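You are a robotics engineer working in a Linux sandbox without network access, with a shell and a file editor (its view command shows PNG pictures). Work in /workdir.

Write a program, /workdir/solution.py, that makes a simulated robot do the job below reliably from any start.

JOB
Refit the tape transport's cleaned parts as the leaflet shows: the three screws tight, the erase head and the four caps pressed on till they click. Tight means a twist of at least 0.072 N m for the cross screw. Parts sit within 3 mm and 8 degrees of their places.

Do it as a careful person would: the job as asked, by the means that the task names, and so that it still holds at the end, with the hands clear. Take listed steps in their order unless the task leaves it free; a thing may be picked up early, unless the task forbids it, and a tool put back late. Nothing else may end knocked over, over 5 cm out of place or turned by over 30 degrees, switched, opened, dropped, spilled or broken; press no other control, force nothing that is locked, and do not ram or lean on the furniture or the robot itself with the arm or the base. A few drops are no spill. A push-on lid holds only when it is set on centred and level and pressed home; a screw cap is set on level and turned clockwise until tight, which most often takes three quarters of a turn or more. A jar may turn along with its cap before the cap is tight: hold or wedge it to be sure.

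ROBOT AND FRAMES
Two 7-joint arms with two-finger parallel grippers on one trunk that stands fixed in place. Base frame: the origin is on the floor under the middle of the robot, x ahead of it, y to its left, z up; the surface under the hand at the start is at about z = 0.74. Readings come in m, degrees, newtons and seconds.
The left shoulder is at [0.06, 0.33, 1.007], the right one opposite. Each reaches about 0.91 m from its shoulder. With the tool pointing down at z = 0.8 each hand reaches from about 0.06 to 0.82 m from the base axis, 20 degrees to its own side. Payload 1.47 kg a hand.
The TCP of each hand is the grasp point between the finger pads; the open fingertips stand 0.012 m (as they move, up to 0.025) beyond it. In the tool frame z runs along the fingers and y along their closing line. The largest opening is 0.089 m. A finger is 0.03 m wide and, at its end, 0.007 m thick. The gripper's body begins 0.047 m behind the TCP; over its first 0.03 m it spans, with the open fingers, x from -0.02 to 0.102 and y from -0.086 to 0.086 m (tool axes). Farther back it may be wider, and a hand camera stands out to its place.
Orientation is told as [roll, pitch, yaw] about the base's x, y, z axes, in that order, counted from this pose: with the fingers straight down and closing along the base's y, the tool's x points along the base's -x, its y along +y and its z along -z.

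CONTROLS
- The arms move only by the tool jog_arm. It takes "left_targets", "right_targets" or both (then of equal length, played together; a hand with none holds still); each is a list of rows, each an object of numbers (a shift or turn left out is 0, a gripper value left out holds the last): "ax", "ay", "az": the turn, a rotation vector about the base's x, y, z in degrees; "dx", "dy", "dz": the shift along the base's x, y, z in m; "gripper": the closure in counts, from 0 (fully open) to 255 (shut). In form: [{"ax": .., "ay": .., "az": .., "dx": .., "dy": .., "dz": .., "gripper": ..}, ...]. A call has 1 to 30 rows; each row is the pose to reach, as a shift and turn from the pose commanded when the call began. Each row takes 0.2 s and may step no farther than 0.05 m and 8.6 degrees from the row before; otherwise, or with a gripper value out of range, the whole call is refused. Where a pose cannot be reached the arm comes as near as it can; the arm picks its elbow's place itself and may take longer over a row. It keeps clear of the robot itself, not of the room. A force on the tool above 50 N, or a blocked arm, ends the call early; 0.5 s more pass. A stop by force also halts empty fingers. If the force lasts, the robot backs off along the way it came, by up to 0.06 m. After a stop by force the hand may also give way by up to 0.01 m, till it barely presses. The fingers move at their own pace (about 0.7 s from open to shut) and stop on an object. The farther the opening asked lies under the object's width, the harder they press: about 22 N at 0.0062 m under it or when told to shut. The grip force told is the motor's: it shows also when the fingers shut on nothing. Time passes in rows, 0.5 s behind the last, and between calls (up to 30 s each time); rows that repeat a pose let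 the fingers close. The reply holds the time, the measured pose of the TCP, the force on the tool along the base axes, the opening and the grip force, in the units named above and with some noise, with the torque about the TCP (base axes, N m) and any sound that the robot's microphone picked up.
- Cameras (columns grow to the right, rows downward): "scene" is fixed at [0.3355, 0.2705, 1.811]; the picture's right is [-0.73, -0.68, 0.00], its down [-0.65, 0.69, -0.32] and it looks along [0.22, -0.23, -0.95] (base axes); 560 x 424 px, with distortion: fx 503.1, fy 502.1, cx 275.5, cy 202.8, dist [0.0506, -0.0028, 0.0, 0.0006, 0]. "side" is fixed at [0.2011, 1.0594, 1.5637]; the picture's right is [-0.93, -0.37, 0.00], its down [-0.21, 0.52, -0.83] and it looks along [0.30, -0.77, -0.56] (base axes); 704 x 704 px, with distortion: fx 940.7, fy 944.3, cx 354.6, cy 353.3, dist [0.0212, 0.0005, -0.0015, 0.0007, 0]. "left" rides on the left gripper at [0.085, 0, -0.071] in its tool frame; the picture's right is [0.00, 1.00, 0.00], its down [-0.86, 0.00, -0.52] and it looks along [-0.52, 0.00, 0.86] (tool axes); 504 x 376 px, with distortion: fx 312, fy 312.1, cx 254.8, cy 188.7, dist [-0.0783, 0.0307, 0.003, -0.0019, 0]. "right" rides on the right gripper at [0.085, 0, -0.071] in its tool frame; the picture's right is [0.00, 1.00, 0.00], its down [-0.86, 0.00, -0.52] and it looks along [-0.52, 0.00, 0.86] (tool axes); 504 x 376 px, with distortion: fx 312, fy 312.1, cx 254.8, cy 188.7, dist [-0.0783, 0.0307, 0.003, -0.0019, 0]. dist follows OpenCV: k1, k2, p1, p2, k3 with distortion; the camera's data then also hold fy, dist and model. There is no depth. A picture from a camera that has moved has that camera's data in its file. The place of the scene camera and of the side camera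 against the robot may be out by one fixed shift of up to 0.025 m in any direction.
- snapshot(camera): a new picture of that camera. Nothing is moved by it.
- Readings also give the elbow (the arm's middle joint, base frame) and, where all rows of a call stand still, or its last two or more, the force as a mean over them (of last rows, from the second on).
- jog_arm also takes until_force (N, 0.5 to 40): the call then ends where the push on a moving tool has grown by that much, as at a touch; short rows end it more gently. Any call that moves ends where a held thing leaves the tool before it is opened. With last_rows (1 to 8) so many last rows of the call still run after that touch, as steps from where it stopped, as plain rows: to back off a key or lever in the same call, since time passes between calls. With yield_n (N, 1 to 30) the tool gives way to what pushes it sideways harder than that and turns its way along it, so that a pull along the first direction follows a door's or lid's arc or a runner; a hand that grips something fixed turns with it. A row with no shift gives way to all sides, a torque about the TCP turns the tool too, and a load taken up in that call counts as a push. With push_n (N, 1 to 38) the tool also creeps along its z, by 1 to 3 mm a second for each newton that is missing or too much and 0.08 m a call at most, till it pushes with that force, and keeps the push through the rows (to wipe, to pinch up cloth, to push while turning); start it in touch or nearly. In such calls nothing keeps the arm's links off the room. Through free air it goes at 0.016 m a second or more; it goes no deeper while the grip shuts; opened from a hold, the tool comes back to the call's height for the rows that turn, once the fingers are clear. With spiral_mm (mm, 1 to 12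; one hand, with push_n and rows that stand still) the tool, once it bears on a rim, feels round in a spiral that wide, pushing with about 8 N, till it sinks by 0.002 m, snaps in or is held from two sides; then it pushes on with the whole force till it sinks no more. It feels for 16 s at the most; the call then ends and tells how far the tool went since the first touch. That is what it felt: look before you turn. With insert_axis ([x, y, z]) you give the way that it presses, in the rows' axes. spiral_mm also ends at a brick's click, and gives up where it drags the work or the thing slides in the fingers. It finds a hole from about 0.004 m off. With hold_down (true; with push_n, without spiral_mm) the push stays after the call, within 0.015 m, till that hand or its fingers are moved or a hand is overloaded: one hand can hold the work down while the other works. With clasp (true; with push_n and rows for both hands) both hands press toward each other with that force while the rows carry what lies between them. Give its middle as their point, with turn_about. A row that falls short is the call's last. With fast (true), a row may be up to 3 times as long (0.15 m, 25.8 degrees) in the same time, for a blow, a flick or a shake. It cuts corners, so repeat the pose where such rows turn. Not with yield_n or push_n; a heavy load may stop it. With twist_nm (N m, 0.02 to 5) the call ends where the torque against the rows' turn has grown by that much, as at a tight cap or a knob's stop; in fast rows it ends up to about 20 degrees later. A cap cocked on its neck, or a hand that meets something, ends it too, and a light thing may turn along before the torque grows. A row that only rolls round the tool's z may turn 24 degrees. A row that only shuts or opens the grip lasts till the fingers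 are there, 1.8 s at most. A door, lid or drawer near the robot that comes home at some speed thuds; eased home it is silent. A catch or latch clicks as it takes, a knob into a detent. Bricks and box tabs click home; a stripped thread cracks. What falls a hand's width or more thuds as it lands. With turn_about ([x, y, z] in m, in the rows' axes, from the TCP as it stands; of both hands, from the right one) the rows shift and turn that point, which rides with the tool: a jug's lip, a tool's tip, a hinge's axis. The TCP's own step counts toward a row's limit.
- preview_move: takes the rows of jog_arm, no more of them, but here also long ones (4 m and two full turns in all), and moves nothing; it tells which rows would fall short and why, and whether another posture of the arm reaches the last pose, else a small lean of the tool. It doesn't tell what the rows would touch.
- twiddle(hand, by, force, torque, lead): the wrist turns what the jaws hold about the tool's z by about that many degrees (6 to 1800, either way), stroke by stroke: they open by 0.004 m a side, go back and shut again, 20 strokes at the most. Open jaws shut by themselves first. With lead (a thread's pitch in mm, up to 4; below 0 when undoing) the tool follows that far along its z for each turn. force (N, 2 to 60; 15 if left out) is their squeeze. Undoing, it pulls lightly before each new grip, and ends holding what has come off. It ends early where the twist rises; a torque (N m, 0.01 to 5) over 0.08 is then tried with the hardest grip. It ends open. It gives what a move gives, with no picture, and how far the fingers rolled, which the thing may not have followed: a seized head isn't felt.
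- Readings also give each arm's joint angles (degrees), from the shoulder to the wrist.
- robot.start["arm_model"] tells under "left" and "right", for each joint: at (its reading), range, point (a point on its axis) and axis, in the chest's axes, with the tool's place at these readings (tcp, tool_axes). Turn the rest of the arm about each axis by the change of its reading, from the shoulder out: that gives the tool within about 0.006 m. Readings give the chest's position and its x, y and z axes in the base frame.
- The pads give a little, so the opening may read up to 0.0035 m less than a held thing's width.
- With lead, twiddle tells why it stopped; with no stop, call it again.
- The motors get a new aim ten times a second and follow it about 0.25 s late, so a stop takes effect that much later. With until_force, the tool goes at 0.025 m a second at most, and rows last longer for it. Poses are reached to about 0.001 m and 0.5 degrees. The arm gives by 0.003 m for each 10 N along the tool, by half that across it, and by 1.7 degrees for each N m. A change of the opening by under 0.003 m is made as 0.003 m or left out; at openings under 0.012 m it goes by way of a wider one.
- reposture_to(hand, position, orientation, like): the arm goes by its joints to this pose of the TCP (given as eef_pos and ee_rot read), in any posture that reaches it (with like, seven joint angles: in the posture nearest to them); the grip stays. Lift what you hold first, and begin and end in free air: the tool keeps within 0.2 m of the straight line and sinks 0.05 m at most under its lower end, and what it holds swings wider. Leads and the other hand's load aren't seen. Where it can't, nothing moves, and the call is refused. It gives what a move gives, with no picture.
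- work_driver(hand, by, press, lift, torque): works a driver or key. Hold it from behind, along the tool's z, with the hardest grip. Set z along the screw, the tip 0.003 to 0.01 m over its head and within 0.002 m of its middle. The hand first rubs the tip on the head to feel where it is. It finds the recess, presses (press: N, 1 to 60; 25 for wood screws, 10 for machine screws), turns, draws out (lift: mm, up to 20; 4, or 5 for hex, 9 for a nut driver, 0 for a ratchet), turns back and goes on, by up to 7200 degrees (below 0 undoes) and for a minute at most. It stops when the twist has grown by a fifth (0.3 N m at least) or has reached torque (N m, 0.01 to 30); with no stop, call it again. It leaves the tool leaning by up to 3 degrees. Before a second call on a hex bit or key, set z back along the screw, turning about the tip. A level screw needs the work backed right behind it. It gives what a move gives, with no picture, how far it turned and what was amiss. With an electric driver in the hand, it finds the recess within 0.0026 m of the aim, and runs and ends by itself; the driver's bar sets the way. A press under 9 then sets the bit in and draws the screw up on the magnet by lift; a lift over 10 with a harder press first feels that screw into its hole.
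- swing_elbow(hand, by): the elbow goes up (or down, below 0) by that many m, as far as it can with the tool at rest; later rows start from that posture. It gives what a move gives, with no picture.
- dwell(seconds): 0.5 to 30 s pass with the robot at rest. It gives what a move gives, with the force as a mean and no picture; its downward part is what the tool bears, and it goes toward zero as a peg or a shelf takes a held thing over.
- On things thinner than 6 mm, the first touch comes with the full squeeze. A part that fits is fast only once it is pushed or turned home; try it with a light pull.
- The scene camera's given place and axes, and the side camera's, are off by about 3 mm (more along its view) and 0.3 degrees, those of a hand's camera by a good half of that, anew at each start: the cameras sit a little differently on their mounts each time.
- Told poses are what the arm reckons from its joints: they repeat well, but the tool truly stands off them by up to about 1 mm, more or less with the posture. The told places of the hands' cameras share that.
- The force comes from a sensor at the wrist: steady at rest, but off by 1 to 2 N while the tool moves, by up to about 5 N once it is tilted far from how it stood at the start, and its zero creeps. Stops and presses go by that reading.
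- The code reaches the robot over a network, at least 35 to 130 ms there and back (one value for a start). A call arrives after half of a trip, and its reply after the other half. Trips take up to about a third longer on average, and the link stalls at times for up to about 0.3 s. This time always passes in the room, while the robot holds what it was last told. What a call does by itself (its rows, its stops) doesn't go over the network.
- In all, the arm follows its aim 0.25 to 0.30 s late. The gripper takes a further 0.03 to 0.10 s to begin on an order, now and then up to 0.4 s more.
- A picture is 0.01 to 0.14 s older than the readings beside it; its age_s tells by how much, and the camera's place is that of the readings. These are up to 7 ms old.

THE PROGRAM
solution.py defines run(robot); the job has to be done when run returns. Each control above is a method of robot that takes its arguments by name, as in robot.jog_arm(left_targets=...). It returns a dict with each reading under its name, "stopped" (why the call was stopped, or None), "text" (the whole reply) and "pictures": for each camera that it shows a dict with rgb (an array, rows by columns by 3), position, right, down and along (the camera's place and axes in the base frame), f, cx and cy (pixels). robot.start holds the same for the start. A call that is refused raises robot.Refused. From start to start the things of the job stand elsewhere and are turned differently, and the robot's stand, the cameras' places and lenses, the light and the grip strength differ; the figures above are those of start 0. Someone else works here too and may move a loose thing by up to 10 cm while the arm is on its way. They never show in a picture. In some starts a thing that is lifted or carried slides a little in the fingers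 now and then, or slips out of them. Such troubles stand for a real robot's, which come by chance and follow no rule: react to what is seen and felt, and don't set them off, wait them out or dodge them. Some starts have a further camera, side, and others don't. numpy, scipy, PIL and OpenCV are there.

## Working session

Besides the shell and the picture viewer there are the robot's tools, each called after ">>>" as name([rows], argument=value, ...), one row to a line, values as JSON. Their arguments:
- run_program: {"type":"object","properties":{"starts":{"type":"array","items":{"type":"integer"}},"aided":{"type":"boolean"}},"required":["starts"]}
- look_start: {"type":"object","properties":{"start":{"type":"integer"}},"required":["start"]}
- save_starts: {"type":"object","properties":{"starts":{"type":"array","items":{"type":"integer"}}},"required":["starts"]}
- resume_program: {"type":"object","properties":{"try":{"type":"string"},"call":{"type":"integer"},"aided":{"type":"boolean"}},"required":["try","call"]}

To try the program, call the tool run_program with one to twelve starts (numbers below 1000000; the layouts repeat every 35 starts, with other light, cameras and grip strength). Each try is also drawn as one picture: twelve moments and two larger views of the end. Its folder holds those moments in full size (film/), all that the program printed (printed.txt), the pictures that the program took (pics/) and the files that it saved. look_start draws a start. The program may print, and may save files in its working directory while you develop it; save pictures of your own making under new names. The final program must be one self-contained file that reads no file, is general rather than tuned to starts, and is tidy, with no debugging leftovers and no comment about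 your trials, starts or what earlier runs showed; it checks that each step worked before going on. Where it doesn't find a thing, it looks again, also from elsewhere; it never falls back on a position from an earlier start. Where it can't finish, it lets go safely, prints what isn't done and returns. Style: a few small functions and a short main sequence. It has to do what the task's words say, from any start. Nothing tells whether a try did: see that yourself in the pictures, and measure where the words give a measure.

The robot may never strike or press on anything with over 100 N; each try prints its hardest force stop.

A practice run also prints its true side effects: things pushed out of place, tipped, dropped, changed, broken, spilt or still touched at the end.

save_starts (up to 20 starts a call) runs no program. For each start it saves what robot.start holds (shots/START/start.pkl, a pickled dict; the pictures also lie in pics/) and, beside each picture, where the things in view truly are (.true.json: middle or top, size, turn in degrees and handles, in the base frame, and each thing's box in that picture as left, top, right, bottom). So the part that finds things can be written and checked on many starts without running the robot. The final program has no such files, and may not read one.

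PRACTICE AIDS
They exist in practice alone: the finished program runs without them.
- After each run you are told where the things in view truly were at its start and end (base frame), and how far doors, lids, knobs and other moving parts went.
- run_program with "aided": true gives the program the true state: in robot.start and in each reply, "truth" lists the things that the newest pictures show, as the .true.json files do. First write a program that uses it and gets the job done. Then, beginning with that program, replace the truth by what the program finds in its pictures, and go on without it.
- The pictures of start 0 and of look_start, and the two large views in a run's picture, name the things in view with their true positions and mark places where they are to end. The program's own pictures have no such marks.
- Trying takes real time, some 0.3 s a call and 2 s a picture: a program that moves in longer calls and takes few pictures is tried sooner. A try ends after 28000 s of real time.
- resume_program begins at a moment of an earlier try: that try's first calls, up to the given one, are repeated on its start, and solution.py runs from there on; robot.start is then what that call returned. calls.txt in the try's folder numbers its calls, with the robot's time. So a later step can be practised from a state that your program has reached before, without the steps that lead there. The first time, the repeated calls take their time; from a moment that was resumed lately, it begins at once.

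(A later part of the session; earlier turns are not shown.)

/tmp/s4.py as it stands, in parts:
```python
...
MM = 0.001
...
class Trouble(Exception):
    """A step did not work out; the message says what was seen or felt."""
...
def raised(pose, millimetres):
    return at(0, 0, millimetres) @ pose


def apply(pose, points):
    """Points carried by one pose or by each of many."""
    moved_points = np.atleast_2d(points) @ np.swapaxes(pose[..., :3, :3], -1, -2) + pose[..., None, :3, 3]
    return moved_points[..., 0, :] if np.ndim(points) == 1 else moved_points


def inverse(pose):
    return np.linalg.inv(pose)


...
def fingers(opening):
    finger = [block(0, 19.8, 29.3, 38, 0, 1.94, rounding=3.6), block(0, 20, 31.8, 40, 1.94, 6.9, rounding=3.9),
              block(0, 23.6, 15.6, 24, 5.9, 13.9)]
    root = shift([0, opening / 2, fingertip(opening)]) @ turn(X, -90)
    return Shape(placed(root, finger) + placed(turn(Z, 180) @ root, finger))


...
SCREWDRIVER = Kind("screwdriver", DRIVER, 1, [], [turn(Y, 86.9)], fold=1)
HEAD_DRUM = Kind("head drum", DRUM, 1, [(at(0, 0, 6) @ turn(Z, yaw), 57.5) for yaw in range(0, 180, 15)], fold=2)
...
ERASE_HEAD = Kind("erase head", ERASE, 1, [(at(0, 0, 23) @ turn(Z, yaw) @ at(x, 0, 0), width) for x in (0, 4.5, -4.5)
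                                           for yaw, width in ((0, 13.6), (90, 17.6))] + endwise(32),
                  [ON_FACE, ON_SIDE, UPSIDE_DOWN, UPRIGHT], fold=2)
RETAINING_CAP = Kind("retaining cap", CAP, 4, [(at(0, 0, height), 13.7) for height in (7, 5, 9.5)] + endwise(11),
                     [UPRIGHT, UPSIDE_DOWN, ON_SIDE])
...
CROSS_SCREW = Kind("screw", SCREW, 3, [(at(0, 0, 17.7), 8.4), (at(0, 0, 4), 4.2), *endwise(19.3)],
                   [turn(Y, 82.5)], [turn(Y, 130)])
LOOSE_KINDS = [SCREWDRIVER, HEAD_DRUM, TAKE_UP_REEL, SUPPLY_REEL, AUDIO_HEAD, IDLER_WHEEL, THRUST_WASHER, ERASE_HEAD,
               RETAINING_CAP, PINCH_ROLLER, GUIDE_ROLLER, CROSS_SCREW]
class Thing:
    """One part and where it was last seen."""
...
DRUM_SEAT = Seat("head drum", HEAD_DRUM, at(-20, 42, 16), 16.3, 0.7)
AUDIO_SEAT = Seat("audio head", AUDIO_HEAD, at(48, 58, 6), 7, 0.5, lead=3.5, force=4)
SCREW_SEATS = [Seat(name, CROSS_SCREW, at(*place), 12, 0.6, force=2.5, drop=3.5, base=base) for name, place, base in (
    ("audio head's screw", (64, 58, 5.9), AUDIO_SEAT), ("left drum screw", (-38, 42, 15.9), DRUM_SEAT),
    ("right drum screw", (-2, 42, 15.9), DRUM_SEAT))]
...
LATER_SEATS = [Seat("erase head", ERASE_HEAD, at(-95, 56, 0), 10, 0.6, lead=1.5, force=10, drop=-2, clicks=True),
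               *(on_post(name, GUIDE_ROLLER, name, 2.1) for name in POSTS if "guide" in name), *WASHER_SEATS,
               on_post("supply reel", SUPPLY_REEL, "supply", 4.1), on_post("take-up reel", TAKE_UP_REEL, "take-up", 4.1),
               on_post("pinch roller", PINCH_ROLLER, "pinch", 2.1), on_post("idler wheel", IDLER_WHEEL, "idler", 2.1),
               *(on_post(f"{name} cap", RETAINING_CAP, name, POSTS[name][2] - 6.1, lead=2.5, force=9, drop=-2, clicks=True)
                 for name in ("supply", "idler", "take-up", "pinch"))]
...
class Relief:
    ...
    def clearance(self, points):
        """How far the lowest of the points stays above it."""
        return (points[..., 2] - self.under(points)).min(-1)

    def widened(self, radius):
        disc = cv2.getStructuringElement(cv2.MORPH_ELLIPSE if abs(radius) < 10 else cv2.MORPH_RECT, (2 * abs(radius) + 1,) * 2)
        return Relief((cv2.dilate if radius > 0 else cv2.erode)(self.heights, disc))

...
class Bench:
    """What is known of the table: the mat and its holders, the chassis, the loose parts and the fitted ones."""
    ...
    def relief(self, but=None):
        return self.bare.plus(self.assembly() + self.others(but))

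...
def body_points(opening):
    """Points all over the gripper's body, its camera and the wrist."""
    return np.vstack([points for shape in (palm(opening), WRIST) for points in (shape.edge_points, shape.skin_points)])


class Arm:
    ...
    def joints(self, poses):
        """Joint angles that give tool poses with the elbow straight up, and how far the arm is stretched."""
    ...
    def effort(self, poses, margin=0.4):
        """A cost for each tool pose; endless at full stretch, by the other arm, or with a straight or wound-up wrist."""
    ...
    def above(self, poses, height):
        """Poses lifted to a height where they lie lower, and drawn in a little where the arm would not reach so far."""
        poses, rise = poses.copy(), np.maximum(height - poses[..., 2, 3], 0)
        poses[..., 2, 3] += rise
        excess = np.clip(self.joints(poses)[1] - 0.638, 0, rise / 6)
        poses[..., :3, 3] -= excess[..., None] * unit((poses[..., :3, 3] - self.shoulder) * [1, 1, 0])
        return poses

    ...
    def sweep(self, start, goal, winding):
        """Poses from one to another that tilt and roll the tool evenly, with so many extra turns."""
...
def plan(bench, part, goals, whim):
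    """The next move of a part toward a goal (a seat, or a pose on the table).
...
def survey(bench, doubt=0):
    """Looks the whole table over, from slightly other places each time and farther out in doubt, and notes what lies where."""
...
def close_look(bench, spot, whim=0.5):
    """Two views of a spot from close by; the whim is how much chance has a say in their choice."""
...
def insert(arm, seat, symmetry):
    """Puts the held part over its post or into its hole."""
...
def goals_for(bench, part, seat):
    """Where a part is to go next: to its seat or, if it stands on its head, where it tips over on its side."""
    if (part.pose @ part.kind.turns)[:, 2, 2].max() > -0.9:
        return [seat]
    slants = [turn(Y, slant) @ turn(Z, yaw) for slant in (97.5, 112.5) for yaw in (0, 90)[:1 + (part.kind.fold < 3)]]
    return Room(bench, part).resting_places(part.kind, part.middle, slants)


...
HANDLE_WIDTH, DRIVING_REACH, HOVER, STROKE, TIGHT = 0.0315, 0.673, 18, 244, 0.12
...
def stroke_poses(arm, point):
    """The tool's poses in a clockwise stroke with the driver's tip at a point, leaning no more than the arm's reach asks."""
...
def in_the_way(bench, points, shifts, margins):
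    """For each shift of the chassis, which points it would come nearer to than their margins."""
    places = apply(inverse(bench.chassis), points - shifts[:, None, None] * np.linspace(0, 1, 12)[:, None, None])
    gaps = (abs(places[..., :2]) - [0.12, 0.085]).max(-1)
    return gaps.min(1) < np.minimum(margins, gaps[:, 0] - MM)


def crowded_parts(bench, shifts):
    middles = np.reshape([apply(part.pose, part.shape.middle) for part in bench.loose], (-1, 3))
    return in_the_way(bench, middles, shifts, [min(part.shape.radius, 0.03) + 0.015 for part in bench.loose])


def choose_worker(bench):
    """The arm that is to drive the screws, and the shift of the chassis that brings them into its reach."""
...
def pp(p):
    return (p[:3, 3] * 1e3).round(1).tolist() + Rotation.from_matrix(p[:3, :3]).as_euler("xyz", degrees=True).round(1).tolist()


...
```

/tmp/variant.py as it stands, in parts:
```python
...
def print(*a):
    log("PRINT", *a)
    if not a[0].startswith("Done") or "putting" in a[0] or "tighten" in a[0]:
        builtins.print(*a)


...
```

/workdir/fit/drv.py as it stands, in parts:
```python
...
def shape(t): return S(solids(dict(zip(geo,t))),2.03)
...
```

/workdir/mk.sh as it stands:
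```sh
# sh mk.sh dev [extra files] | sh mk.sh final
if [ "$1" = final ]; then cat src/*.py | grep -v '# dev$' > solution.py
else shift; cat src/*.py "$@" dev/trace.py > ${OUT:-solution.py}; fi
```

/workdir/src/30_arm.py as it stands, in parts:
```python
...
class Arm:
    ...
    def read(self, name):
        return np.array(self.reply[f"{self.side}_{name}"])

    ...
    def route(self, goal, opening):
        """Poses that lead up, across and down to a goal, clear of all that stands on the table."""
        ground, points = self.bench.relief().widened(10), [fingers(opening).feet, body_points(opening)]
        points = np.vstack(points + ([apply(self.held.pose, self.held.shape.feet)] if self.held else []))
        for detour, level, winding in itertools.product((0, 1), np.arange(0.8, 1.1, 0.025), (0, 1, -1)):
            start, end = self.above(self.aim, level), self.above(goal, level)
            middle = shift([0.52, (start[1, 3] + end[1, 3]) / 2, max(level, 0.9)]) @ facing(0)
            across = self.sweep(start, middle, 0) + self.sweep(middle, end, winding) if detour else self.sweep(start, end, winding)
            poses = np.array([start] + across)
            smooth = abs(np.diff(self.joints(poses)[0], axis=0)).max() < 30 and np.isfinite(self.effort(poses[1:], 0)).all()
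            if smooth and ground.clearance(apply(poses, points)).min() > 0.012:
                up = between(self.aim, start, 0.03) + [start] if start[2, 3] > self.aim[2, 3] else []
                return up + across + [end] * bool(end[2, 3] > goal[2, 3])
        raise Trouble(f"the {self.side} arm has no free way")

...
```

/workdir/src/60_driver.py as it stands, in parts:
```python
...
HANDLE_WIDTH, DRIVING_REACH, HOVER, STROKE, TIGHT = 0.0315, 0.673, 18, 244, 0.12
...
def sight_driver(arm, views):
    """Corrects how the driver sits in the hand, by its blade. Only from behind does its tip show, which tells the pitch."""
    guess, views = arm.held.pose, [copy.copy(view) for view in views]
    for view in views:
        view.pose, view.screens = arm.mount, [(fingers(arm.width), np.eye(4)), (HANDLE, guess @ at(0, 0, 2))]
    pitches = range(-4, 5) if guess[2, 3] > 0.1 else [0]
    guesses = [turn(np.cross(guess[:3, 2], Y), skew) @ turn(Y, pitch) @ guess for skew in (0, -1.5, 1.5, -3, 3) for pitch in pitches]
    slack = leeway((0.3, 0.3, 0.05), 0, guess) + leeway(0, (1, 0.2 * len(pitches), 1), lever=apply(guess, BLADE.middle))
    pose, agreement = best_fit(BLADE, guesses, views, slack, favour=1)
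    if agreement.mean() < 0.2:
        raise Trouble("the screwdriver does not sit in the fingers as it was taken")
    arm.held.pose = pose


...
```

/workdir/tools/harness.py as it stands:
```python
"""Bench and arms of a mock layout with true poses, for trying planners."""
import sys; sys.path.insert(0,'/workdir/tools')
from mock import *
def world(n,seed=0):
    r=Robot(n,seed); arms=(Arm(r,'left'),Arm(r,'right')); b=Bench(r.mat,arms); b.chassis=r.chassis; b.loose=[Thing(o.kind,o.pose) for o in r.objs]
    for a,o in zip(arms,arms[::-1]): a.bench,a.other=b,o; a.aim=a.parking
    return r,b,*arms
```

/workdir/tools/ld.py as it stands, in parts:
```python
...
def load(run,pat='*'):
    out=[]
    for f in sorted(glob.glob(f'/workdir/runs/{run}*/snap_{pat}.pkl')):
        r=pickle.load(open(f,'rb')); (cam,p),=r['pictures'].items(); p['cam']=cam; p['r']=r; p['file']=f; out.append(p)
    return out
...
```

```bash
cd /workdir && grep -h -A1 "sight_driver" runs/029_*/log.txt runs/028_*/log.txt | grep "fit BLADE v\[[0-9]*\]" | cut -c1-140; grep -B3 -A3 "sight_driver" mock/30/log.txt | head -30 | cut -c1-150; cat tools/snaps.py; cat tools/replan.py
```

```text
  655.0 #345      fit BLADE v[65] moved [-0.0, 1.3, -0.0, -0.1, 0.0, 0.4] agree 0.33 n18
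  683.2 #359      fit BLADE v[66] moved [-0.0, -1.3, -0.0, 0.3, -0.0, -0.5] agree 0.42 n40
  686.6 #372      fit BLADE v[53] moved [-0.0, 1.1, 0.1, -0.1, -0.0, 0.5] agree 0.58 n38
  289.9 #152      fit BLADE v[28] moved [-0.0, 1.3, -0.0, 0.1, -0.0, 0.6] agree 0.52 n40
  550.3 #286      fit BLADE v[49] moved [9.5, -0.4, 1.2, 0.1, 3.0, 0.0] agree 0.49 n45
  575.5 #298     fit BLADE v[50] moved [-0.0, 3.5, -0.0, -0.2, -0.0, 1.5] agree 0.30 n40
  239.3 #144     fit BLADE v[37] moved [-1.6, 1.7, -4.6, 1.6, 0.1, -0.4] agree 0.69 n26
  232.2 #140     fit BLADE v[28] moved [-0.4, 1.5, -2.6, 1.4, 0.1, -0.1] agree 0.66 n68
  264.3 #157     fit BLADE v[29] moved [-2.1, -0.7, 0.0, -0.2, 0.6, 0.0] agree 0.76 n88
  459.2 #236      fit BLADE v[30] moved [1.0, -1.4, 2.0, -0.7, -0.2, 0.3] agree 0.47 n89
  480.8 #247     fit BLADE v[31] moved [2.3, 0.0, 2.5, -1.2, -0.2, 0.8] agree 0.48 n68
  286.6 #159     fit BLADE v[30] moved [0.5, -0.4, -0.5, 0.1, -0.1, 0.1] agree 0.23 n68
  319.3 #176     fit BLADE v[31] moved [-1.3, -8.6, 0.2, -2.7, 0.4, -0.0] agree 0.77 n78
  350.5 #264     . R jog_ 2 {} [532.8, -221.5, 778.6] F[0.0, 0.0, 0.0] T[0.0, 0.0, 0.0] w32.1/0 
  351.9 #265   pass_driver . (., .) 2
  351.9 #265    hand_over . . 1
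  359.9 #270     sight_driver R (.)
  359.9 #270      fit BLADE v[47] moved [-0.0, -1.1, -0.0, -0.2, -0.0, -0.4] agree 0.34 n16
  368.4 #274     . L jog_ 15 {'until_force': 5} [494.7, 29.9, 970.2] F[0.0, 0.0, 0.0] T[0.0, 0.0, 0.0] w50.1/0 
  369.4 #275     . L jog_ 2 {} [494.7, 29.9, 970.2] F[0.0, 0.0, 0.0] T[0.0, 0.0, 0.0] w28.7/0 
  370.4 #276     . R jog_ 2 {} [450.0, 0.7, 970.0] F[0.0, 0.0, 0.0] T[0.0, 0.0, 0.0] w50.1/0 
  377.0 #280    hand_over . . 1
  383.2 #284     sight_driver L (.)
  383.2 #284      fit BLADE v[48] moved [-0.0, -0.6, -0.1, 0.0, 0.0, -0.3] agree 0.49 n40
  390.5 #287     . R jog_ 15 {'until_force': 5} [480.1, -23.6, 983.3] F[0.0, 0.0, 0.0] T[0.0, 0.0, 0.0] w50.1/0 
  391.5 #288     . R jog_ 2 {} [480.1, -23.6, 983.3] F[0.0, 0.0, 0.0] T[0.0, 0.0, 0.0] w32.2/0 
--
  399.9 #293   tighten R audio head's screw
  399.9 #293    gauge R
  399.9 #293     aim_driver R [22.0, 28.0, 30.0]
  408.4 #299      sight_driver R (., .)
  408.4 #299       fit BLADE v[49, 50] moved [12.7, -1.0, 0.4, 0.3, 4.1, 0.0] agree 0.70 n98
  408.4 #299      fit CHASSIS v[50] moved [-0.4, 0.6, -0.0, 0.0, 0.0, -0.0] agree 0.60 n1416
  408.4 #299      -> [599.2, -49.7, 809.6] 
  412.1 #301     . R jog_ 18 {'until_force': 3} [599.3, -49.6, 956.1] F[0.0, 0.0, 0.0] T[0.0, 0.0, 0.0] w32.2/0 
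  413.7 #302    aim_driver R [64.0, 58.0, 25.2]
  416.6 #306     sight_driver R (., .)
  416.6 #306      fit BLADE v[51, 52] moved [12.7, 0.1, 0.4, -0.0, 4.1, 0.0] agree 0.70 n100
  416.6 #306     fit CHASSIS v[52] moved [0.1, -0.1, -0.0, 0.0, 0.0, 0.1] agree 0.61 n930
  416.6 #306     -> [634.3, -87.8, 804.8] 
--
  426.1 #309     end [-0.8016  0.3165 -1.9905] rolled 243.96335450661905
  427.5 #310     -> False 
import sys,glob,pickle
sys.path.insert(0,'/workdir/tools')
from dev import *
M=env(); globals().update({k:v for k,v in M.items() if k[0]!='_' and k not in('np','cv2','side','run')})
def snap(run,s,n): return pickle.load(open(glob.glob(f'/workdir/runs/{run:03d}_start{s}/snap_{n:03d}_*.pkl')[0],'rb'))
def nsnaps(run,s): return len(glob.glob(f'/workdir/runs/{run:03d}_start{s}/snap_*.pkl'))
def view_of(d,mount=None):
    return View(d['pictures'][d['side']],d['tool']@(d['mount'] if mount is None else mount),[(fingers(d['width']),d['tool']),(palm(FULL),d['tool'])])
def told(d):
    p=d['pictures'][d['side']]; P=shift(p['position']); P[:3,:3]=np.array([p['right'],p['down'],p['along']]).T; return P
def dd(a,b):
    d=difference(a,b); return np.r_[d[:3]*1e3,np.degrees(d[3:])].round(2)
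KINDS={k.name:k for k in LOOSE_KINDS}; SEATS={s.name:s for s in [DRUM_SEAT,AUDIO_SEAT,*SCREW_SEATS,*LATER_SEATS]}
def bench_of(d):
    b=d['bench']; B=Bench(b['mat']); B.chassis=b['chassis']; B.loose=[Thing(KINDS[n],p) for n,p in b['loose']]; B.fitted={SEATS[n]:Thing(SEATS[n].kind,p) for n,p in b['fitted']}; return B
def fits(run,s):
    out=[]; f=open(f'/workdir/runs/{run:03d}_start{s}/fits.pkl','rb')
    while True:
        try: out.append(pickle.load(f))
        except EOFError: return out
"""python tools/replan.py run starts : plans for every loose part as the last picture's bench has them (or view N with start:N)"""
import sys,time; sys.path.insert(0,'/workdir/tools')
from harness import *
import snaps
run=int(sys.argv[1]); words=sys.argv[3].split(',')
for a in sys.argv[2].split(','):
    s,n=(list(map(int,a.split(':')))+[None])[:2]; d=snaps.snap(run,s,n or snaps.nsnaps(run,s)-1)['bench']; r,b,L,R=world(s); K={k.name:k for k in LOOSE_KINDS}; SE={x.name:x for x in [DRUM_SEAT,AUDIO_SEAT,*SCREW_SEATS,*LATER_SEATS]}
    b=Bench(d['mat'],b.arms); L.bench=R.bench=b; b.chassis=d['chassis']; b.loose=[Thing(K[k],p) for k,p in d['loose']]; b.fitted={SE[k]:Thing(SE[k].kind,p) for k,p in d['fitted']}; b.fitted.setdefault(DRUM_SEAT,Thing(HEAD_DRUM,DRUM_SEAT.pose))
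    for part in [p for p in b.loose if any(w in p.kind.name for w in words) and p.kind.holds]:
        seat=next((x for x in SE.values() if x.kind is part.kind and x not in b.fitted and (not x.base or x.base in b.fitted)),None); t0=time.time()
        if not seat: continue
        try: m=plan(b,part,goals_for(b,part,seat),0); out=f'askew{apart(m.tool@m.held.pose,min(part.pose@part.kind.turns,key=lambda p:apart(p,m.tool@m.held.pose)))/.001745:.0f} {m.arm.side[0]} tilt{angle(m.tool[:3,2],-Z):.0f} w{m.width*1e3:.1f}/{m.opening*1e3:.1f} -> '+(m.stop.name if isinstance(m.stop,Seat) else str(pp(m.stop)))
        except Trouble as e: out='FAIL'
        print(s,part.kind.name,pp(part.pose),'lean'*part.kind.leaning(part.pose),out,f'{time.time()-t0:.1f}s',flush=True)
```

```bash
cd /workdir && cat tools/harness.py | head -40; cat > /tmp/dbg.py <<'E'
import sys,pickle,glob; sys.path.insert(0,'/workdir/tools')
from harness import *
import snaps
D=pickle.load(open(glob.glob('/workdir/mock/2/snap_049_*')[0],'rb')); d=D['bench']; r,b,L,R=world(2); K={k.name:k for k in LOOSE_KINDS}; SE={x.name:x for x in [DRUM_SEAT,AUDIO_SEAT,*SCREW_SEATS,*LATER_SEATS]}
b=Bench(d['mat'],b.arms); L.bench=R.bench=b; b.chassis=d['chassis']; b.loose=[Thing(K[k],p) for k,p in d['loose']]; b.fitted={SE[k]:Thing(SE[k].kind,p) for k,p in d['fitted']}
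R.held=Thing(SCREWDRIVER,D['held'][1]); R.aim=D['tool']
head=apply(b.chassis,np.array([64,58,25.2])*MM); goal=raised(stroke_poses(R,head)[0],HOVER)
print(pp(R.aim),pp(goal),R.joints(R.aim),R.joints(goal),R.effort(goal))
self=R; opening=0.032
ground, points = self.bench.relief().widened(10), [fingers(opening).feet, body_points(opening)]
points = np.vstack(points + ([apply(self.held.pose, self.held.shape.feet)] if self.held else []))
for level in np.arange(.95,1.1,.025):
    start, end = self.above(self.aim, level), self.above(goal, level)
    poses=np.array([start]+self.sweep(start,end,0)); J,s=self.joints(poses)
    print(round(level,3),abs(np.diff(J,axis=0)).max().round(),np.isfinite(self.effort(poses[1:],0)).all(),ground.clearance(apply(poses,points)).min().round(3),J[-1].round(),s[-1].round(3))
E
python /tmp/dbg.py
```

```text
"""Bench and arms of a mock layout with true poses, for trying planners."""
import sys; sys.path.insert(0,'/workdir/tools')
from mock import *
def world(n,seed=0):
    r=Robot(n,seed); arms=(Arm(r,'left'),Arm(r,'right')); b=Bench(r.mat,arms); b.chassis=r.chassis; b.loose=[Thing(o.kind,o.pose) for o in r.objs]
    for a,o in zip(arms,arms[::-1]): a.bench,a.other=b,o; a.aim=a.parking
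    return r,b,*arms
[692.9, -182.9, 1005.7, 179.8, -0.2, 135.1] [721.9, -224.3, 999.6, 179.8, -0.2, 131.1] (array([  12.9862,   39.2075,    0.    ,   55.0848,    0.2765,   85.6447, -122.1343]), np.float64(0.6236604904045144)) (array([   8.9705,   47.7856,    0.    ,   41.5536,    0.2856,   90.6286, -122.0963]), np.float64(0.6403864875485847)) 3.6270422940483145
0.95 8.0 True 0.006 [   9.   48.    0.   42.    0.   91. -122.] 0.64
0.975 8.0 True 0.006 [   9.   48.    0.   42.    0.   91. -122.] 0.64
1.0 8.0 True 0.006 [   9.   48.    0.   41.    0.   91. -122.] 0.64
1.025 11.0 False 0.031 [   9.   50.    0.   33.    0.   97. -122.] 0.646
1.05 12.0 False 0.061 [   9.   54.    0.   23.    0.  104. -122.] 0.653
1.075 14.0 False 0.086 [   9.   51.    0.   23.    0.  106. -122.] 0.661
1.1 2.0 False 0.111 [   9.   49.    0.   23.    0.  108. -122.] 0.67
```

```bash
cd /workdir && python - <<'E'
import re
p='src/30_arm.py'; s=open(p).read()
s=s.replace('''        for detour, level, winding in itertools.product((0, 1), np.arange(0.8, 1.1, 0.025), (0, 1, -1)):
''','''        ways = [(gap, detour, level) for gap in (0.012, 0.004) for detour in (0, 1) for level in np.arange(0.8, 1.1, 2 * gap)]
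        for (gap, detour, level), winding in itertools.product(ways, (0, 1, -1)):
''').replace(".min() > 0.012:\n                up",".min() > gap:\n                up")
open(p,'w').write(s)
p='src/60_driver.py'; s=open(p).read()
s=s.replace('''    if agreement.mean() < 0.2:
        raise Trouble("the screwdriver does not sit in the fingers as it was taken")
    arm.held.pose = pose
''','''    if agreement.mean() > 0.2:
        arm.held.pose = pose
    elif len(pitches) > 1 or arm.width < 0.8 * HANDLE_WIDTH:
        raise Trouble("the screwdriver does not sit in the fingers as it was taken")
''')
open(p,'w').write(s)
E
grep -n "gap" src/30_arm.py; ls runs | tail -14; for d in runs/029_start*; do echo $d $(grep -h "stock v" $d/log.txt | head -1 | grep -o "cpu.*") $(tail -n1 $d/log.txt | cut -c1-60) ; done; awk '{print $1,$NF}' runs/029_start10/moves.txt | head -60 | tr '\n' ';'
```

```text
176:        ways = [(gap, detour, level) for gap in (0.012, 0.004) for detour in (0, 1) for level in np.arange(0.8, 1.1, 2 * gap)]
177:        for (gap, detour, level), winding in itertools.product(ways, (0, 1, -1)):
183:            if smooth and ground.clearance(apply(poses, points)).min() > gap:
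028_start6
028_start7
029_start0
029_start10
029_start14
029_start17
029_start2
029_start20
029_start21
029_start22
029_start24
029_start25
029_start26
029_start28
runs/029_start0 14.4 #8 survey .
runs/029_start10 cpu 42 815.2 #424 end; real 3009 cpu 154
runs/029_start14 cpu 43 878.2 #458 end; real 3001 cpu 243
runs/029_start17 14.6 #8 survey .
runs/029_start2 14.0 #8 survey .
runs/029_start20 14.4 #8 survey .
runs/029_start21 14.8 #8 survey .
runs/029_start22 14.4 #8 survey .
runs/029_start24 cpu 84 968.0 #519 end; real 3000 cpu 285
runs/029_start25 cpu 42 819.2 #442 end; real 3008 cpu 126
runs/029_start26 14.7 #8 survey .
runs/029_start28 cpu 41 675.9 #348 end; real 3019 cpu 123
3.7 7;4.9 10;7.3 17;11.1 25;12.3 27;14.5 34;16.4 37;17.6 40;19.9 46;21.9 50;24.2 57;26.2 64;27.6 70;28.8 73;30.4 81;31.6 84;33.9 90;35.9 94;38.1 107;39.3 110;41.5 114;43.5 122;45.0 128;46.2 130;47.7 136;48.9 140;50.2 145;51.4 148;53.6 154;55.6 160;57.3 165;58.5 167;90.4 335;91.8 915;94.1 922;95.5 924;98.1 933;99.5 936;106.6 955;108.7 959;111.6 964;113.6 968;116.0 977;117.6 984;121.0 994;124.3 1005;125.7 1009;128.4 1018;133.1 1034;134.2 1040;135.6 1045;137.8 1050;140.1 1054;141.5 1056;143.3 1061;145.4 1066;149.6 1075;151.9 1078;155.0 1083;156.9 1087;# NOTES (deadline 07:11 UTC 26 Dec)
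```

```bash
cd /workdir && cat > /tmp/dbg2.py <<'E'
import sys,tracemalloc,time; sys.path.insert(0,'/workdir/tools')
from harness import *
r,b,L,R=world(26); b.fitted[DRUM_SEAT]=Thing(HEAD_DRUM,DRUM_SEAT.pose)
tracemalloc.start()
def m(name,f):
    tracemalloc.reset_peak(); t=time.time()
    try: f()
    except Trouble as e: print(e)
    c,p=tracemalloc.get_traced_memory(); print(name,c>>20,p>>20,round(time.time()-t,1),flush=True)
for kind,seat in ((CROSS_SCREW,SCREW_SEATS[1]),(RETAINING_CAP,LATER_SEATS[-1]),(ERASE_HEAD,LATER_SEATS[0]),(HEAD_DRUM,DRUM_SEAT)):
    for part in [p for p in b.loose if p.kind is kind][:2]: m(kind.name,lambda:plan(b,part,goals_for(b,part,seat),0))
m('look',lambda:close_look(b,b.loose[3].middle))
m('worker',lambda:choose_worker(b))
m('survey',lambda:survey(b))
E
python /tmp/dbg2.py; sh mk.sh final; /usr/bin/time -v python -c "import solution" 2>&1 | grep -i "maximum res"; python -c "
import resource,solution; print(resource.getrusage(resource.RUSAGE_SELF).ru_maxrss//1024)"
```

```text
screw 3 68 4.9
screw 3 70 3.2
retaining cap 5 106 18.5
retaining cap 5 80 7.0
erase head 9 73 16.8
no hand can get at the head drum
head drum 11 77 6.8
   MOCK t=1 COLLISION left other hand 1 at [399.7, -2.5, 950.7, 180.0, 0.0, 180.0]
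   MOCK t=1 COLLISION left other hand -5 at [401.4, -9.3, 943.8, 180.0, 0.0, 180.0]
   MOCK t=1 COLLISION left other hand -11 at [403.0, -16.2, 936.9, 180.0, 0.0, 180.0]
   MOCK t=1 COLLISION left other hand -10 at [404.7, -23.1, 930.0, 180.0, 0.0, 180.0]
   MOCK t=1 COLLISION left other hand -4 at [406.3, -30.0, 923.1, 180.0, 0.0, 180.0]
   MOCK t=1 COLLISION left other hand -3 at [408.0, -36.8, 916.2, 180.0, 0.0, 180.0]
   MOCK t=1 COLLISION left other hand -5 at [409.6, -43.7, 909.3, 180.0, 0.0, 180.0]
   MOCK t=1 COLLISION left other hand -10 at [411.3, -50.6, 902.4, 180.0, 0.0, 180.0]
   MOCK t=2 COLLISION left other hand -17 at [412.9, -57.5, 895.5, 180.0, 0.0, 180.0]
   MOCK t=2 COLLISION left other hand -24 at [414.6, -64.4, 888.6, 180.0, 0.0, 180.0]
   MOCK t=2 COLLISION left other hand -30 at [416.2, -71.2, 881.7, 180.0, 0.0, 180.0]
   MOCK t=2 COLLISION left other hand -34 at [417.9, -78.1, 874.8, 180.0, 0.0, 180.0]
the left arm stopped: it fell short
look 11 64 1.5
worker 11 168 0.3
the right arm stopped: it fell short
survey 11 84 13.2
98
```

```bash
cd /workdir && python - <<'E'
p='src/60_driver.py'; s=open(p).read()
a=s.index("    places = apply(inverse(bench.chassis), points - shifts"); b=s.index("def crowded_parts")
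s=s[:a]+'''    places = (apply(inverse(bench.chassis), points - share * shifts[:, None]) for share in np.linspace(0, 1, 12))
    gaps = [(abs(place[..., :2]) - [0.12, 0.085]).max(-1) for place in places]
    return np.min(gaps, 0) < np.minimum(margins, gaps[0] - MM)


'''+s[b:]
open(p,'w').write(s)
E
OUT=/tmp/s4.py sh mk.sh dev /tmp/variant.py
(timeout 570 python tools/mock.py /tmp/s4.py 23 > /tmp/m23.txt 2>&1 &  timeout 570 python tools/mock.py /tmp/s4.py 2 > /tmp/m2.txt 2>&1; wait);  for n in 23 2; do grep -v "seated [a-z]\|touch load" /tmp/m$n.txt | tail -n 25| cut -c1-200; tail -n 3 mock/$n/log.txt;  grep '!!' mock/$n/log.txt | head; done
```

```text
== layout 23
   MOCK t=70 laid guide roller drop -0.3
   MOCK t=92 laid screw drop -0.6
   MOCK t=258 laid screw drop -0.4
   MOCK t=373 laid screw drop -0.3
   MOCK t=614 tight audio head's screw
   MOCK t=744 tight left drum screw
   MOCK t=871 tight right drum screw
   MOCK t=929 laid screwdriver drop -0.6
Done: tightening the screws.
   MOCK t=968 laid erase head drop -0.5
  974.1 #645    . L jog_ 2 {} [619.2, 124.0, 808.1] F[0.0, 0.0, 0.0] T[0.0, 0.0, 0.0] w88.8/0 
  975.3 #647   locate . erase head
  975.3 #647    survey . 1
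== layout 2
   MOCK t=163 laid screw drop -0.3
   MOCK t=246 laid screw drop -0.7
   MOCK t=322 touch fingers
   MOCK t=526 tight audio head's screw
   MOCK t=738 tight left drum screw
   MOCK t=951 tight right drum screw
   MOCK t=1009 laid screwdriver drop -0.3
Done: tightening the screws.
Done: putting the chassis back.
== layout 2: t=1541 calls 994 pics 168 cpu 288 seated 19 of 19; tight [1350, 1350, 1350] driver off 2 chassis off [0. 0.]
 1536.0 #991  recover .
 1540.8 #994  peak MB 336
 1540.8 #994  end; real 293 cpu 290
```

```bash
cd /workdir && awk '$1>929' mock/23/log.txt | cut -c1-220; grep "cpu" mock/23/log.txt | cut -c1-150; awk '$1>526 && $1<600' mock/2/log.txt | grep -v "fit \|sight_dr" | cut -c1-170; awk '$1>560 && $1<600' mock/2/moves.txt | cut -c1-170
```

```text
  929.2 #615     . R jog_ 10 {'until_force': 4} [559.1, -268.4, 779.4] F[0.0, 0.0, 0.0] T[0.0, 0.0, 0.0] w32.1/0 
  930.2 #616     . R jog_ 2 {} [559.1, -268.4, 779.4] F[0.0, 0.0, 0.0] T[0.0, 0.0, 0.0] w37.3/0 
  931.4 #617   -> None cpu 56
  931.4 #617  PRINT Done: tightening the screws.
  931.4 #617  refit . erase head
  931.4 #617   locate . erase head
  931.4 #617    inspect . erase head [656.9, 93.1, 763.4]
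  940.9 #624     -> <erase head [656.8, 93.2, 779.8, 180.0, -0.0, 46.1] [0.65, 2.28, 1.0]> cpu 4
  940.9 #624    -> <erase head [656.8, 93.2, 779.8, 180.0, -0.0, 46.1] [0.65, 2.28, 1.0]> cpu 4
  940.9 #624   plan . <erase head [656.8, 93.2, 779.8, 180.0, -0.0, 46.1] [0.65, 2.28, 1.0]> ([453.6, -200.0, 752.9, 180.0, 82.5, 180.0], [461.8, -214.2, 752.9, -180.0, 82.5, -120.0], [478.2, -214.2, 752.9, 180.0, 82.5, 
  940.9 #624    -> (L, [663.7, 100.4, 777.1, 180.0, 15.0, 46.1], <erase head [-10.3, 0.0, -0.1, 0.0, 15.0, 0.0] []>, 0.0136, 0.0226, [647.6, 93.2, 768.2, 180.0, 67.5, 60.0]) cpu 12
  940.9 #624   pick <erase head [656.8, 93.2, 779.8, 180.0, -0.0, 46.1] [0.65, 2.28, 1.0]> L [663.7, 100.4, 777.1, 180.0, 15.0, 46.1] <erase head [-10.3, 0.0, -0.1, 0.0, 15.0, 0.0] []> 0.0136 0.0226
  953.2 #631    . L jog_ 10 {'until_force': 5} [663.7, 100.4, 781.0] F[0.0, 0.0, 0.0] T[0.0, 0.0, 0.0] w22.6/0 
  955.0 #632    . L jog_ 6 {'until_force': 3} [663.7, 100.4, 776.3] F[0.0, 0.0, 0.0] T[0.0, 0.0, 0.0] w22.6/0 
  956.0 #633    . L jog_ 2 {} [663.7, 100.4, 776.3] F[0.0, 0.0, 0.0] T[0.0, 0.0, 0.0] w13.1/0 
  957.4 #634   lay_down L [647.6, 93.2, 768.2, -180.0, -67.5, -120.0]
  968.0 #639    . L jog_ 10 {'until_force': 4} [644.1, 87.1, 775.7] F[0.0, 0.0, 0.0] T[0.0, 0.0, 0.0] w13.1/0 
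  969.0 #640    . L jog_ 2 {} [644.1, 87.1, 775.7] F[0.0, 0.0, 0.0] T[0.0, 0.0, 0.0] w18.1/0 
  970.2 #641   inspect . erase head [640.0, 80.0, 761.9]
  974.1 #645    . L jog_ 2 {} [619.2, 124.0, 808.1] F[0.0, 0.0, 0.0] T[0.0, 0.0, 0.0] w88.8/0 
  975.3 #647   locate . erase head
  975.3 #647    survey . 1
   46.5 #46    stock v 2 chassis [691.2, -56.0, 779.6, 0.0, 0.0, -89.0] missing [] cpu 37
   46.5 #46    -> None cpu 44
   53.7 #53      -> (R, [551.0, 27.3, 775.8, 180.0, 7.5, 35.2], <guide roller [-1.6, 0.0, 6.1, 0.0, 7.5, 0.0] []>, 0.016, 0.025, [460.0, 30.0, 740.1, 
   77.7 #71      -> <screw [544.8, -179.3, 749.9, 0.0, -82.5, -157.4] [0.3, 2.47, 1.0]> cpu 3
   94.4 #82     -> None cpu 21
  153.1 #136    stock v 20 chassis [631.2, -81.0, 779.6, 0.1, -0.0, -89.0] missing [] cpu 34
  153.1 #136    -> None cpu 41
  153.1 #136   -> None cpu 65
  159.5 #142     -> <head drum [747.1, 407.0, 740.0, 0.0, -0.0, -52.1] [0.74, 2.99, 1.0]> cpu 3
  159.5 #142    -> <head drum [747.1, 407.0, 740.0, 0.0, -0.0, -52.1] [0.74, 2.99, 1.0]> cpu 3
  197.4 #171     -> <audio head [772.0, -378.0, 747.9, 0.0, -0.0, 18.9] [0.62, 2.97, 1.0]> cpu 5
  197.4 #171    -> <audio head [772.0, -378.0, 747.9, 0.0, -0.0, 18.9] [0.62, 2.97, 1.0]> cpu 5
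  265.3 #220    -> <screw [479.5, 210.0, 742.0, -0.0, -82.5, 0.1] [0.61, 3.0, 1.0]> cpu 4
  353.3 #283     -> <screw [639.3, 279.0, 749.9, 0.0, -82.5, -106.8] [0.33, 2.5, 1.0]> cpu 3
  353.3 #283    -> <screw [639.3, 279.0, 749.9, 0.0, -82.5, -106.8] [0.33, 2.5, 1.0]> cpu 3
  424.2 #332      -> <screwdriver [558.9, -437.4, 755.3, -0.0, 86.9, 90.0] [0.42, 2.81, 1.0]> cpu 3
  424.2 #332     -> <screwdriver [558.9, -437.4, 755.3, -0.0, 86.9, 90.0] [0.42, 2.81, 1.0]> cpu 3
  931.4 #617   -> None cpu 56
  940.9 #624     -> <erase head [656.8, 93.2, 779.8, 180.0, -0.0, 46.1] [0.65, 2.28, 1.0]> cpu 4
  940.9 #624    -> <erase head [656.8, 93.2, 779.8, 180.0, -0.0, 46.1] [0.65, 2.28, 1.0]> cpu 4
  940.9 #624    -> (L, [663.7, 100.4, 777.1, 180.0, 15.0, 46.1], <erase head [-10.3, 0.0, -0.1, 0.0, 15.0, 0.0] []>, 0.0136, 0.0226, [647.6, 93.2, 768
  526.7 #355     . R jog_ 30 {'push_n': 10, 'twist_nm': 0.12} [721.9, -226.2, 977.1] F[0.0, 0.0, 0.0] T[0.0, 0.0, 0.0] w32.2/0 
  526.7 #355     end [-0.5891 -0.1455 -4.0905] rolled 130.1653874480676
  528.1 #356     -> True 
  528.1 #356   pass_driver . (., .) 2
  528.1 #356   tighten R left drum screw
  528.1 #356    gauge R
  528.1 #356     aim_driver R [22.0, 28.0, 30.0]
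  535.2 #362      -> [692.6, -183.4, 809.5] 
  538.9 #364     . R jog_ 18 {'until_force': 3} [693.0, -182.9, 956.3] F[0.0, 0.0, 0.0] T[0.0, 0.0, 0.0] w32.2/0 
  540.5 #365    aim_driver R [-38.0, 42.0, 35.2]
  542.8 #369     -> [706.8, -123.2, 814.8] 
  542.8 #369    stroke R [706.8, -123.2, 814.8]
  545.9 #371     . R jog_ 13 {'until_force': 4} [701.4, -124.5, 989.9] F[0.0, 0.0, 0.0] T[0.0, 0.0, 0.0] w32.2/0 
  545.9 #371     touch [-0.0087 -0.1102 -1.6573]
  552.5 #372     . R jog_ 30 {'push_n': 10, 'twist_nm': 0.12} [699.6, -125.3, 989.3] F[0.0, 0.0, 0.0] T[0.0, 0.0, 0.0] w32.2/0 
  552.5 #372     end [-0.4545 -0.3682 -2.2064] rolled 243.93807792017685
  553.9 #373     -> False 
  553.9 #373    aim_driver R [-38.0, 42.0, 35.2]
  563.8 #380     -> [706.6, -123.1, 814.8] 
  563.8 #380    stroke R [706.6, -123.1, 814.8]
  566.9 #382     . R jog_ 13 {'until_force': 4} [701.3, -124.1, 989.7] F[0.0, 0.0, 0.0] T[0.0, 0.0, 0.0] w32.2/0 
  566.9 #382     touch [-0.2126  0.3882 -1.673 ]
  573.5 #383     . R jog_ 30 {'push_n': 10, 'twist_nm': 0.12} [699.6, -124.7, 988.8] F[0.0, 0.0, 0.0] T[0.0, 0.0, 0.0] w32.2/0 
  573.5 #383     end [-0.4009 -0.2017 -2.5225] rolled 244.04924091919264
  574.9 #384     -> False 
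  574.9 #384    aim_driver R [-38.0, 42.0, 35.2]
  584.8 #391     -> [706.7, -123.1, 814.9] 
  584.8 #391    stroke R [706.7, -123.1, 814.9]
  588.1 #393     . R jog_ 13 {'until_force': 4} [701.2, -124.3, 989.1] F[0.0, 0.0, 0.0] T[0.0, 0.0, 0.0] w32.2/0 
  588.1 #393     touch [-0.1596  0.0555 -2.137 ]
  594.7 #394     . R jog_ 30 {'push_n': 10, 'twist_nm': 0.12} [699.3, -124.5, 988.3] F[0.0, 0.0, 0.0] T[0.0, 0.0, 0.0] w32.2/0 
  594.7 #394     end [-0.7277  0.3308 -2.8875] rolled 243.94606510914667
  596.1 #395     -> False 
  596.1 #395    aim_driver R [-38.0, 42.0, 35.2]
560.6 377 r jog_arm 8 [700.5, -123.5, 1010.0, 178.2, -0.8, 84.7] [17.9, 45.8, 0.0, 43.7, 0.0, 88.6, -66.8] [0.0, 0.0, 0.0] 0.0322 133
562.6 378 r jog_arm 7 [700.3, -123.4, 1010.3, 178.4, 0.9, 139.8] [17.9, 45.9, 0.0, 43.5, 0.1, 88.8, -121.9] [0.0, 0.0, 0.0] 0.0322 133
563.8 379 r jog_arm 3 [700.4, -123.3, 1010.2, 178.4, 0.9, 139.8] [17.9, 45.9, 0.0, 43.4, 0.1, 88.8, -121.9] [0.0, 0.0, 0.0] 0.0322 133
565.3 381 r jog_arm 4 [701.1, -124.2, 994.9, 178.4, 0.9, 139.7] [17.8, 44.7, 0.0, 48.2, 0.0, 85.3, -121.9] [0.0, 0.0, 0.0] 0.0322 134
566.9 382 r jog_arm 13 [701.3, -124.1, 989.7, 178.4, 0.9, 139.7] [17.8, 44.4, 0.0, 49.5, 0.0, 84.3, -121.9] [0.0, 0.0, 0.0] 0.0322 134
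573.5 383 r jog_arm 30 [699.6, -124.7, 988.8, -178.2, 0.9, -104.3] [17.9, 43.3, 0.0, 51.5, -0.2, 83.2, 122.2] [0.0, 0.0, 0.0] 0.0322 134
574.9 384 r jog_arm 4 [699.5, -124.4, 1010.2, -178.2, 0.9, -104.3] [17.9, 45.0, 0.0, 45.1, -0.2, 87.9, 122.2] [0.0, 0.0, 0.0] 0.0322 135
577.2 386 r jog_arm 8 [699.2, -124.1, 1010.1, -178.4, -1.1, -41.3] [17.9, 45.0, 0.0, 45.0, -0.1, 88.0, 59.2] [0.0, 0.0, 0.0] 0.0322 135
579.4 387 r jog_arm 8 [699.5, -124.1, 1010.0, 179.8, -1.9, 21.7] [17.9, 45.3, 0.0, 44.5, -0.1, 88.3, -3.8] [0.0, 0.0, 0.0] 0.0322 135
581.6 388 r jog_arm 8 [699.8, -123.7, 1010.5, 178.2, -0.7, 84.7] [17.9, 45.6, 0.0, 43.9, -0.1, 88.6, -66.8] [0.0, 0.0, 0.0] 0.0322 135
583.6 389 r jog_arm 7 [699.9, -123.4, 1010.3, 178.4, 1.0, 139.9] [17.9, 45.7, 0.0, 43.9, -0.0, 88.6, -122.0] [0.0, 0.0, 0.0] 0.0322 135
584.8 390 r jog_arm 3 [700.0, -123.4, 1010.0, 178.4, 1.0, 139.9] [17.9, 45.7, 0.0, 43.9, -0.0, 88.5, -122.0] [0.0, 0.0, 0.0] 0.0322 135
586.3 392 r jog_arm 4 [701.5, -124.3, 994.7, 178.4, 1.0, 139.8] [17.8, 44.8, 0.0, 48.0, -0.0, 85.4, -122.0] [0.0, 0.0, 0.0] 0.0322 136
588.1 393 r jog_arm 13 [701.2, -124.3, 989.1, 178.4, 1.0, 139.8] [17.8, 44.2, 0.0, 49.8, -0.0, 84.1, -122.0] [0.0, 0.0, 0.0] 0.0322 136
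594.7 394 r jog_arm 30 [699.3, -124.5, 988.3, -178.2, 1.0, -104.2] [17.9, 43.1, 0.0, 52.0, -0.1, 82.9, 122.1] [0.0, 0.0, 0.0] 0.0322 136
596.1 395 r jog_arm 4 [699.0, -124.6, 1009.9, -178.2, 1.0, -104.2] [17.9, 44.5, 0.0, 45.9, -0.1, 87.5, 122.1] [0.0, 0.0, 0.0] 0.0322 137
598.4 397 r jog_arm 8 [699.3, -124.4, 1009.8, -178.3, -1.1, -41.3] [17.9, 44.8, 0.0, 45.4, -0.1, 87.8, 59.1] [0.0, 0.0, 0.0] 0.0322 137
```

```bash
cd /workdir && sh mk.sh dev /tmp/variant.py && python -c "import solution" && rm -rf src_r4 && cp -r src src_r4 && cat > /tmp/mon.sh <<'E'
for i in $(seq 1 300); do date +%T; free -m | sed -n 2p; ps -eo rss,pcpu,args --sort=-rss | head -4 | cut -c1-120; sleep 30; done
E
nohup sh /tmp/mon.sh > /tmp/mon.txt 2>&1 &
```

```text
(no output)
```

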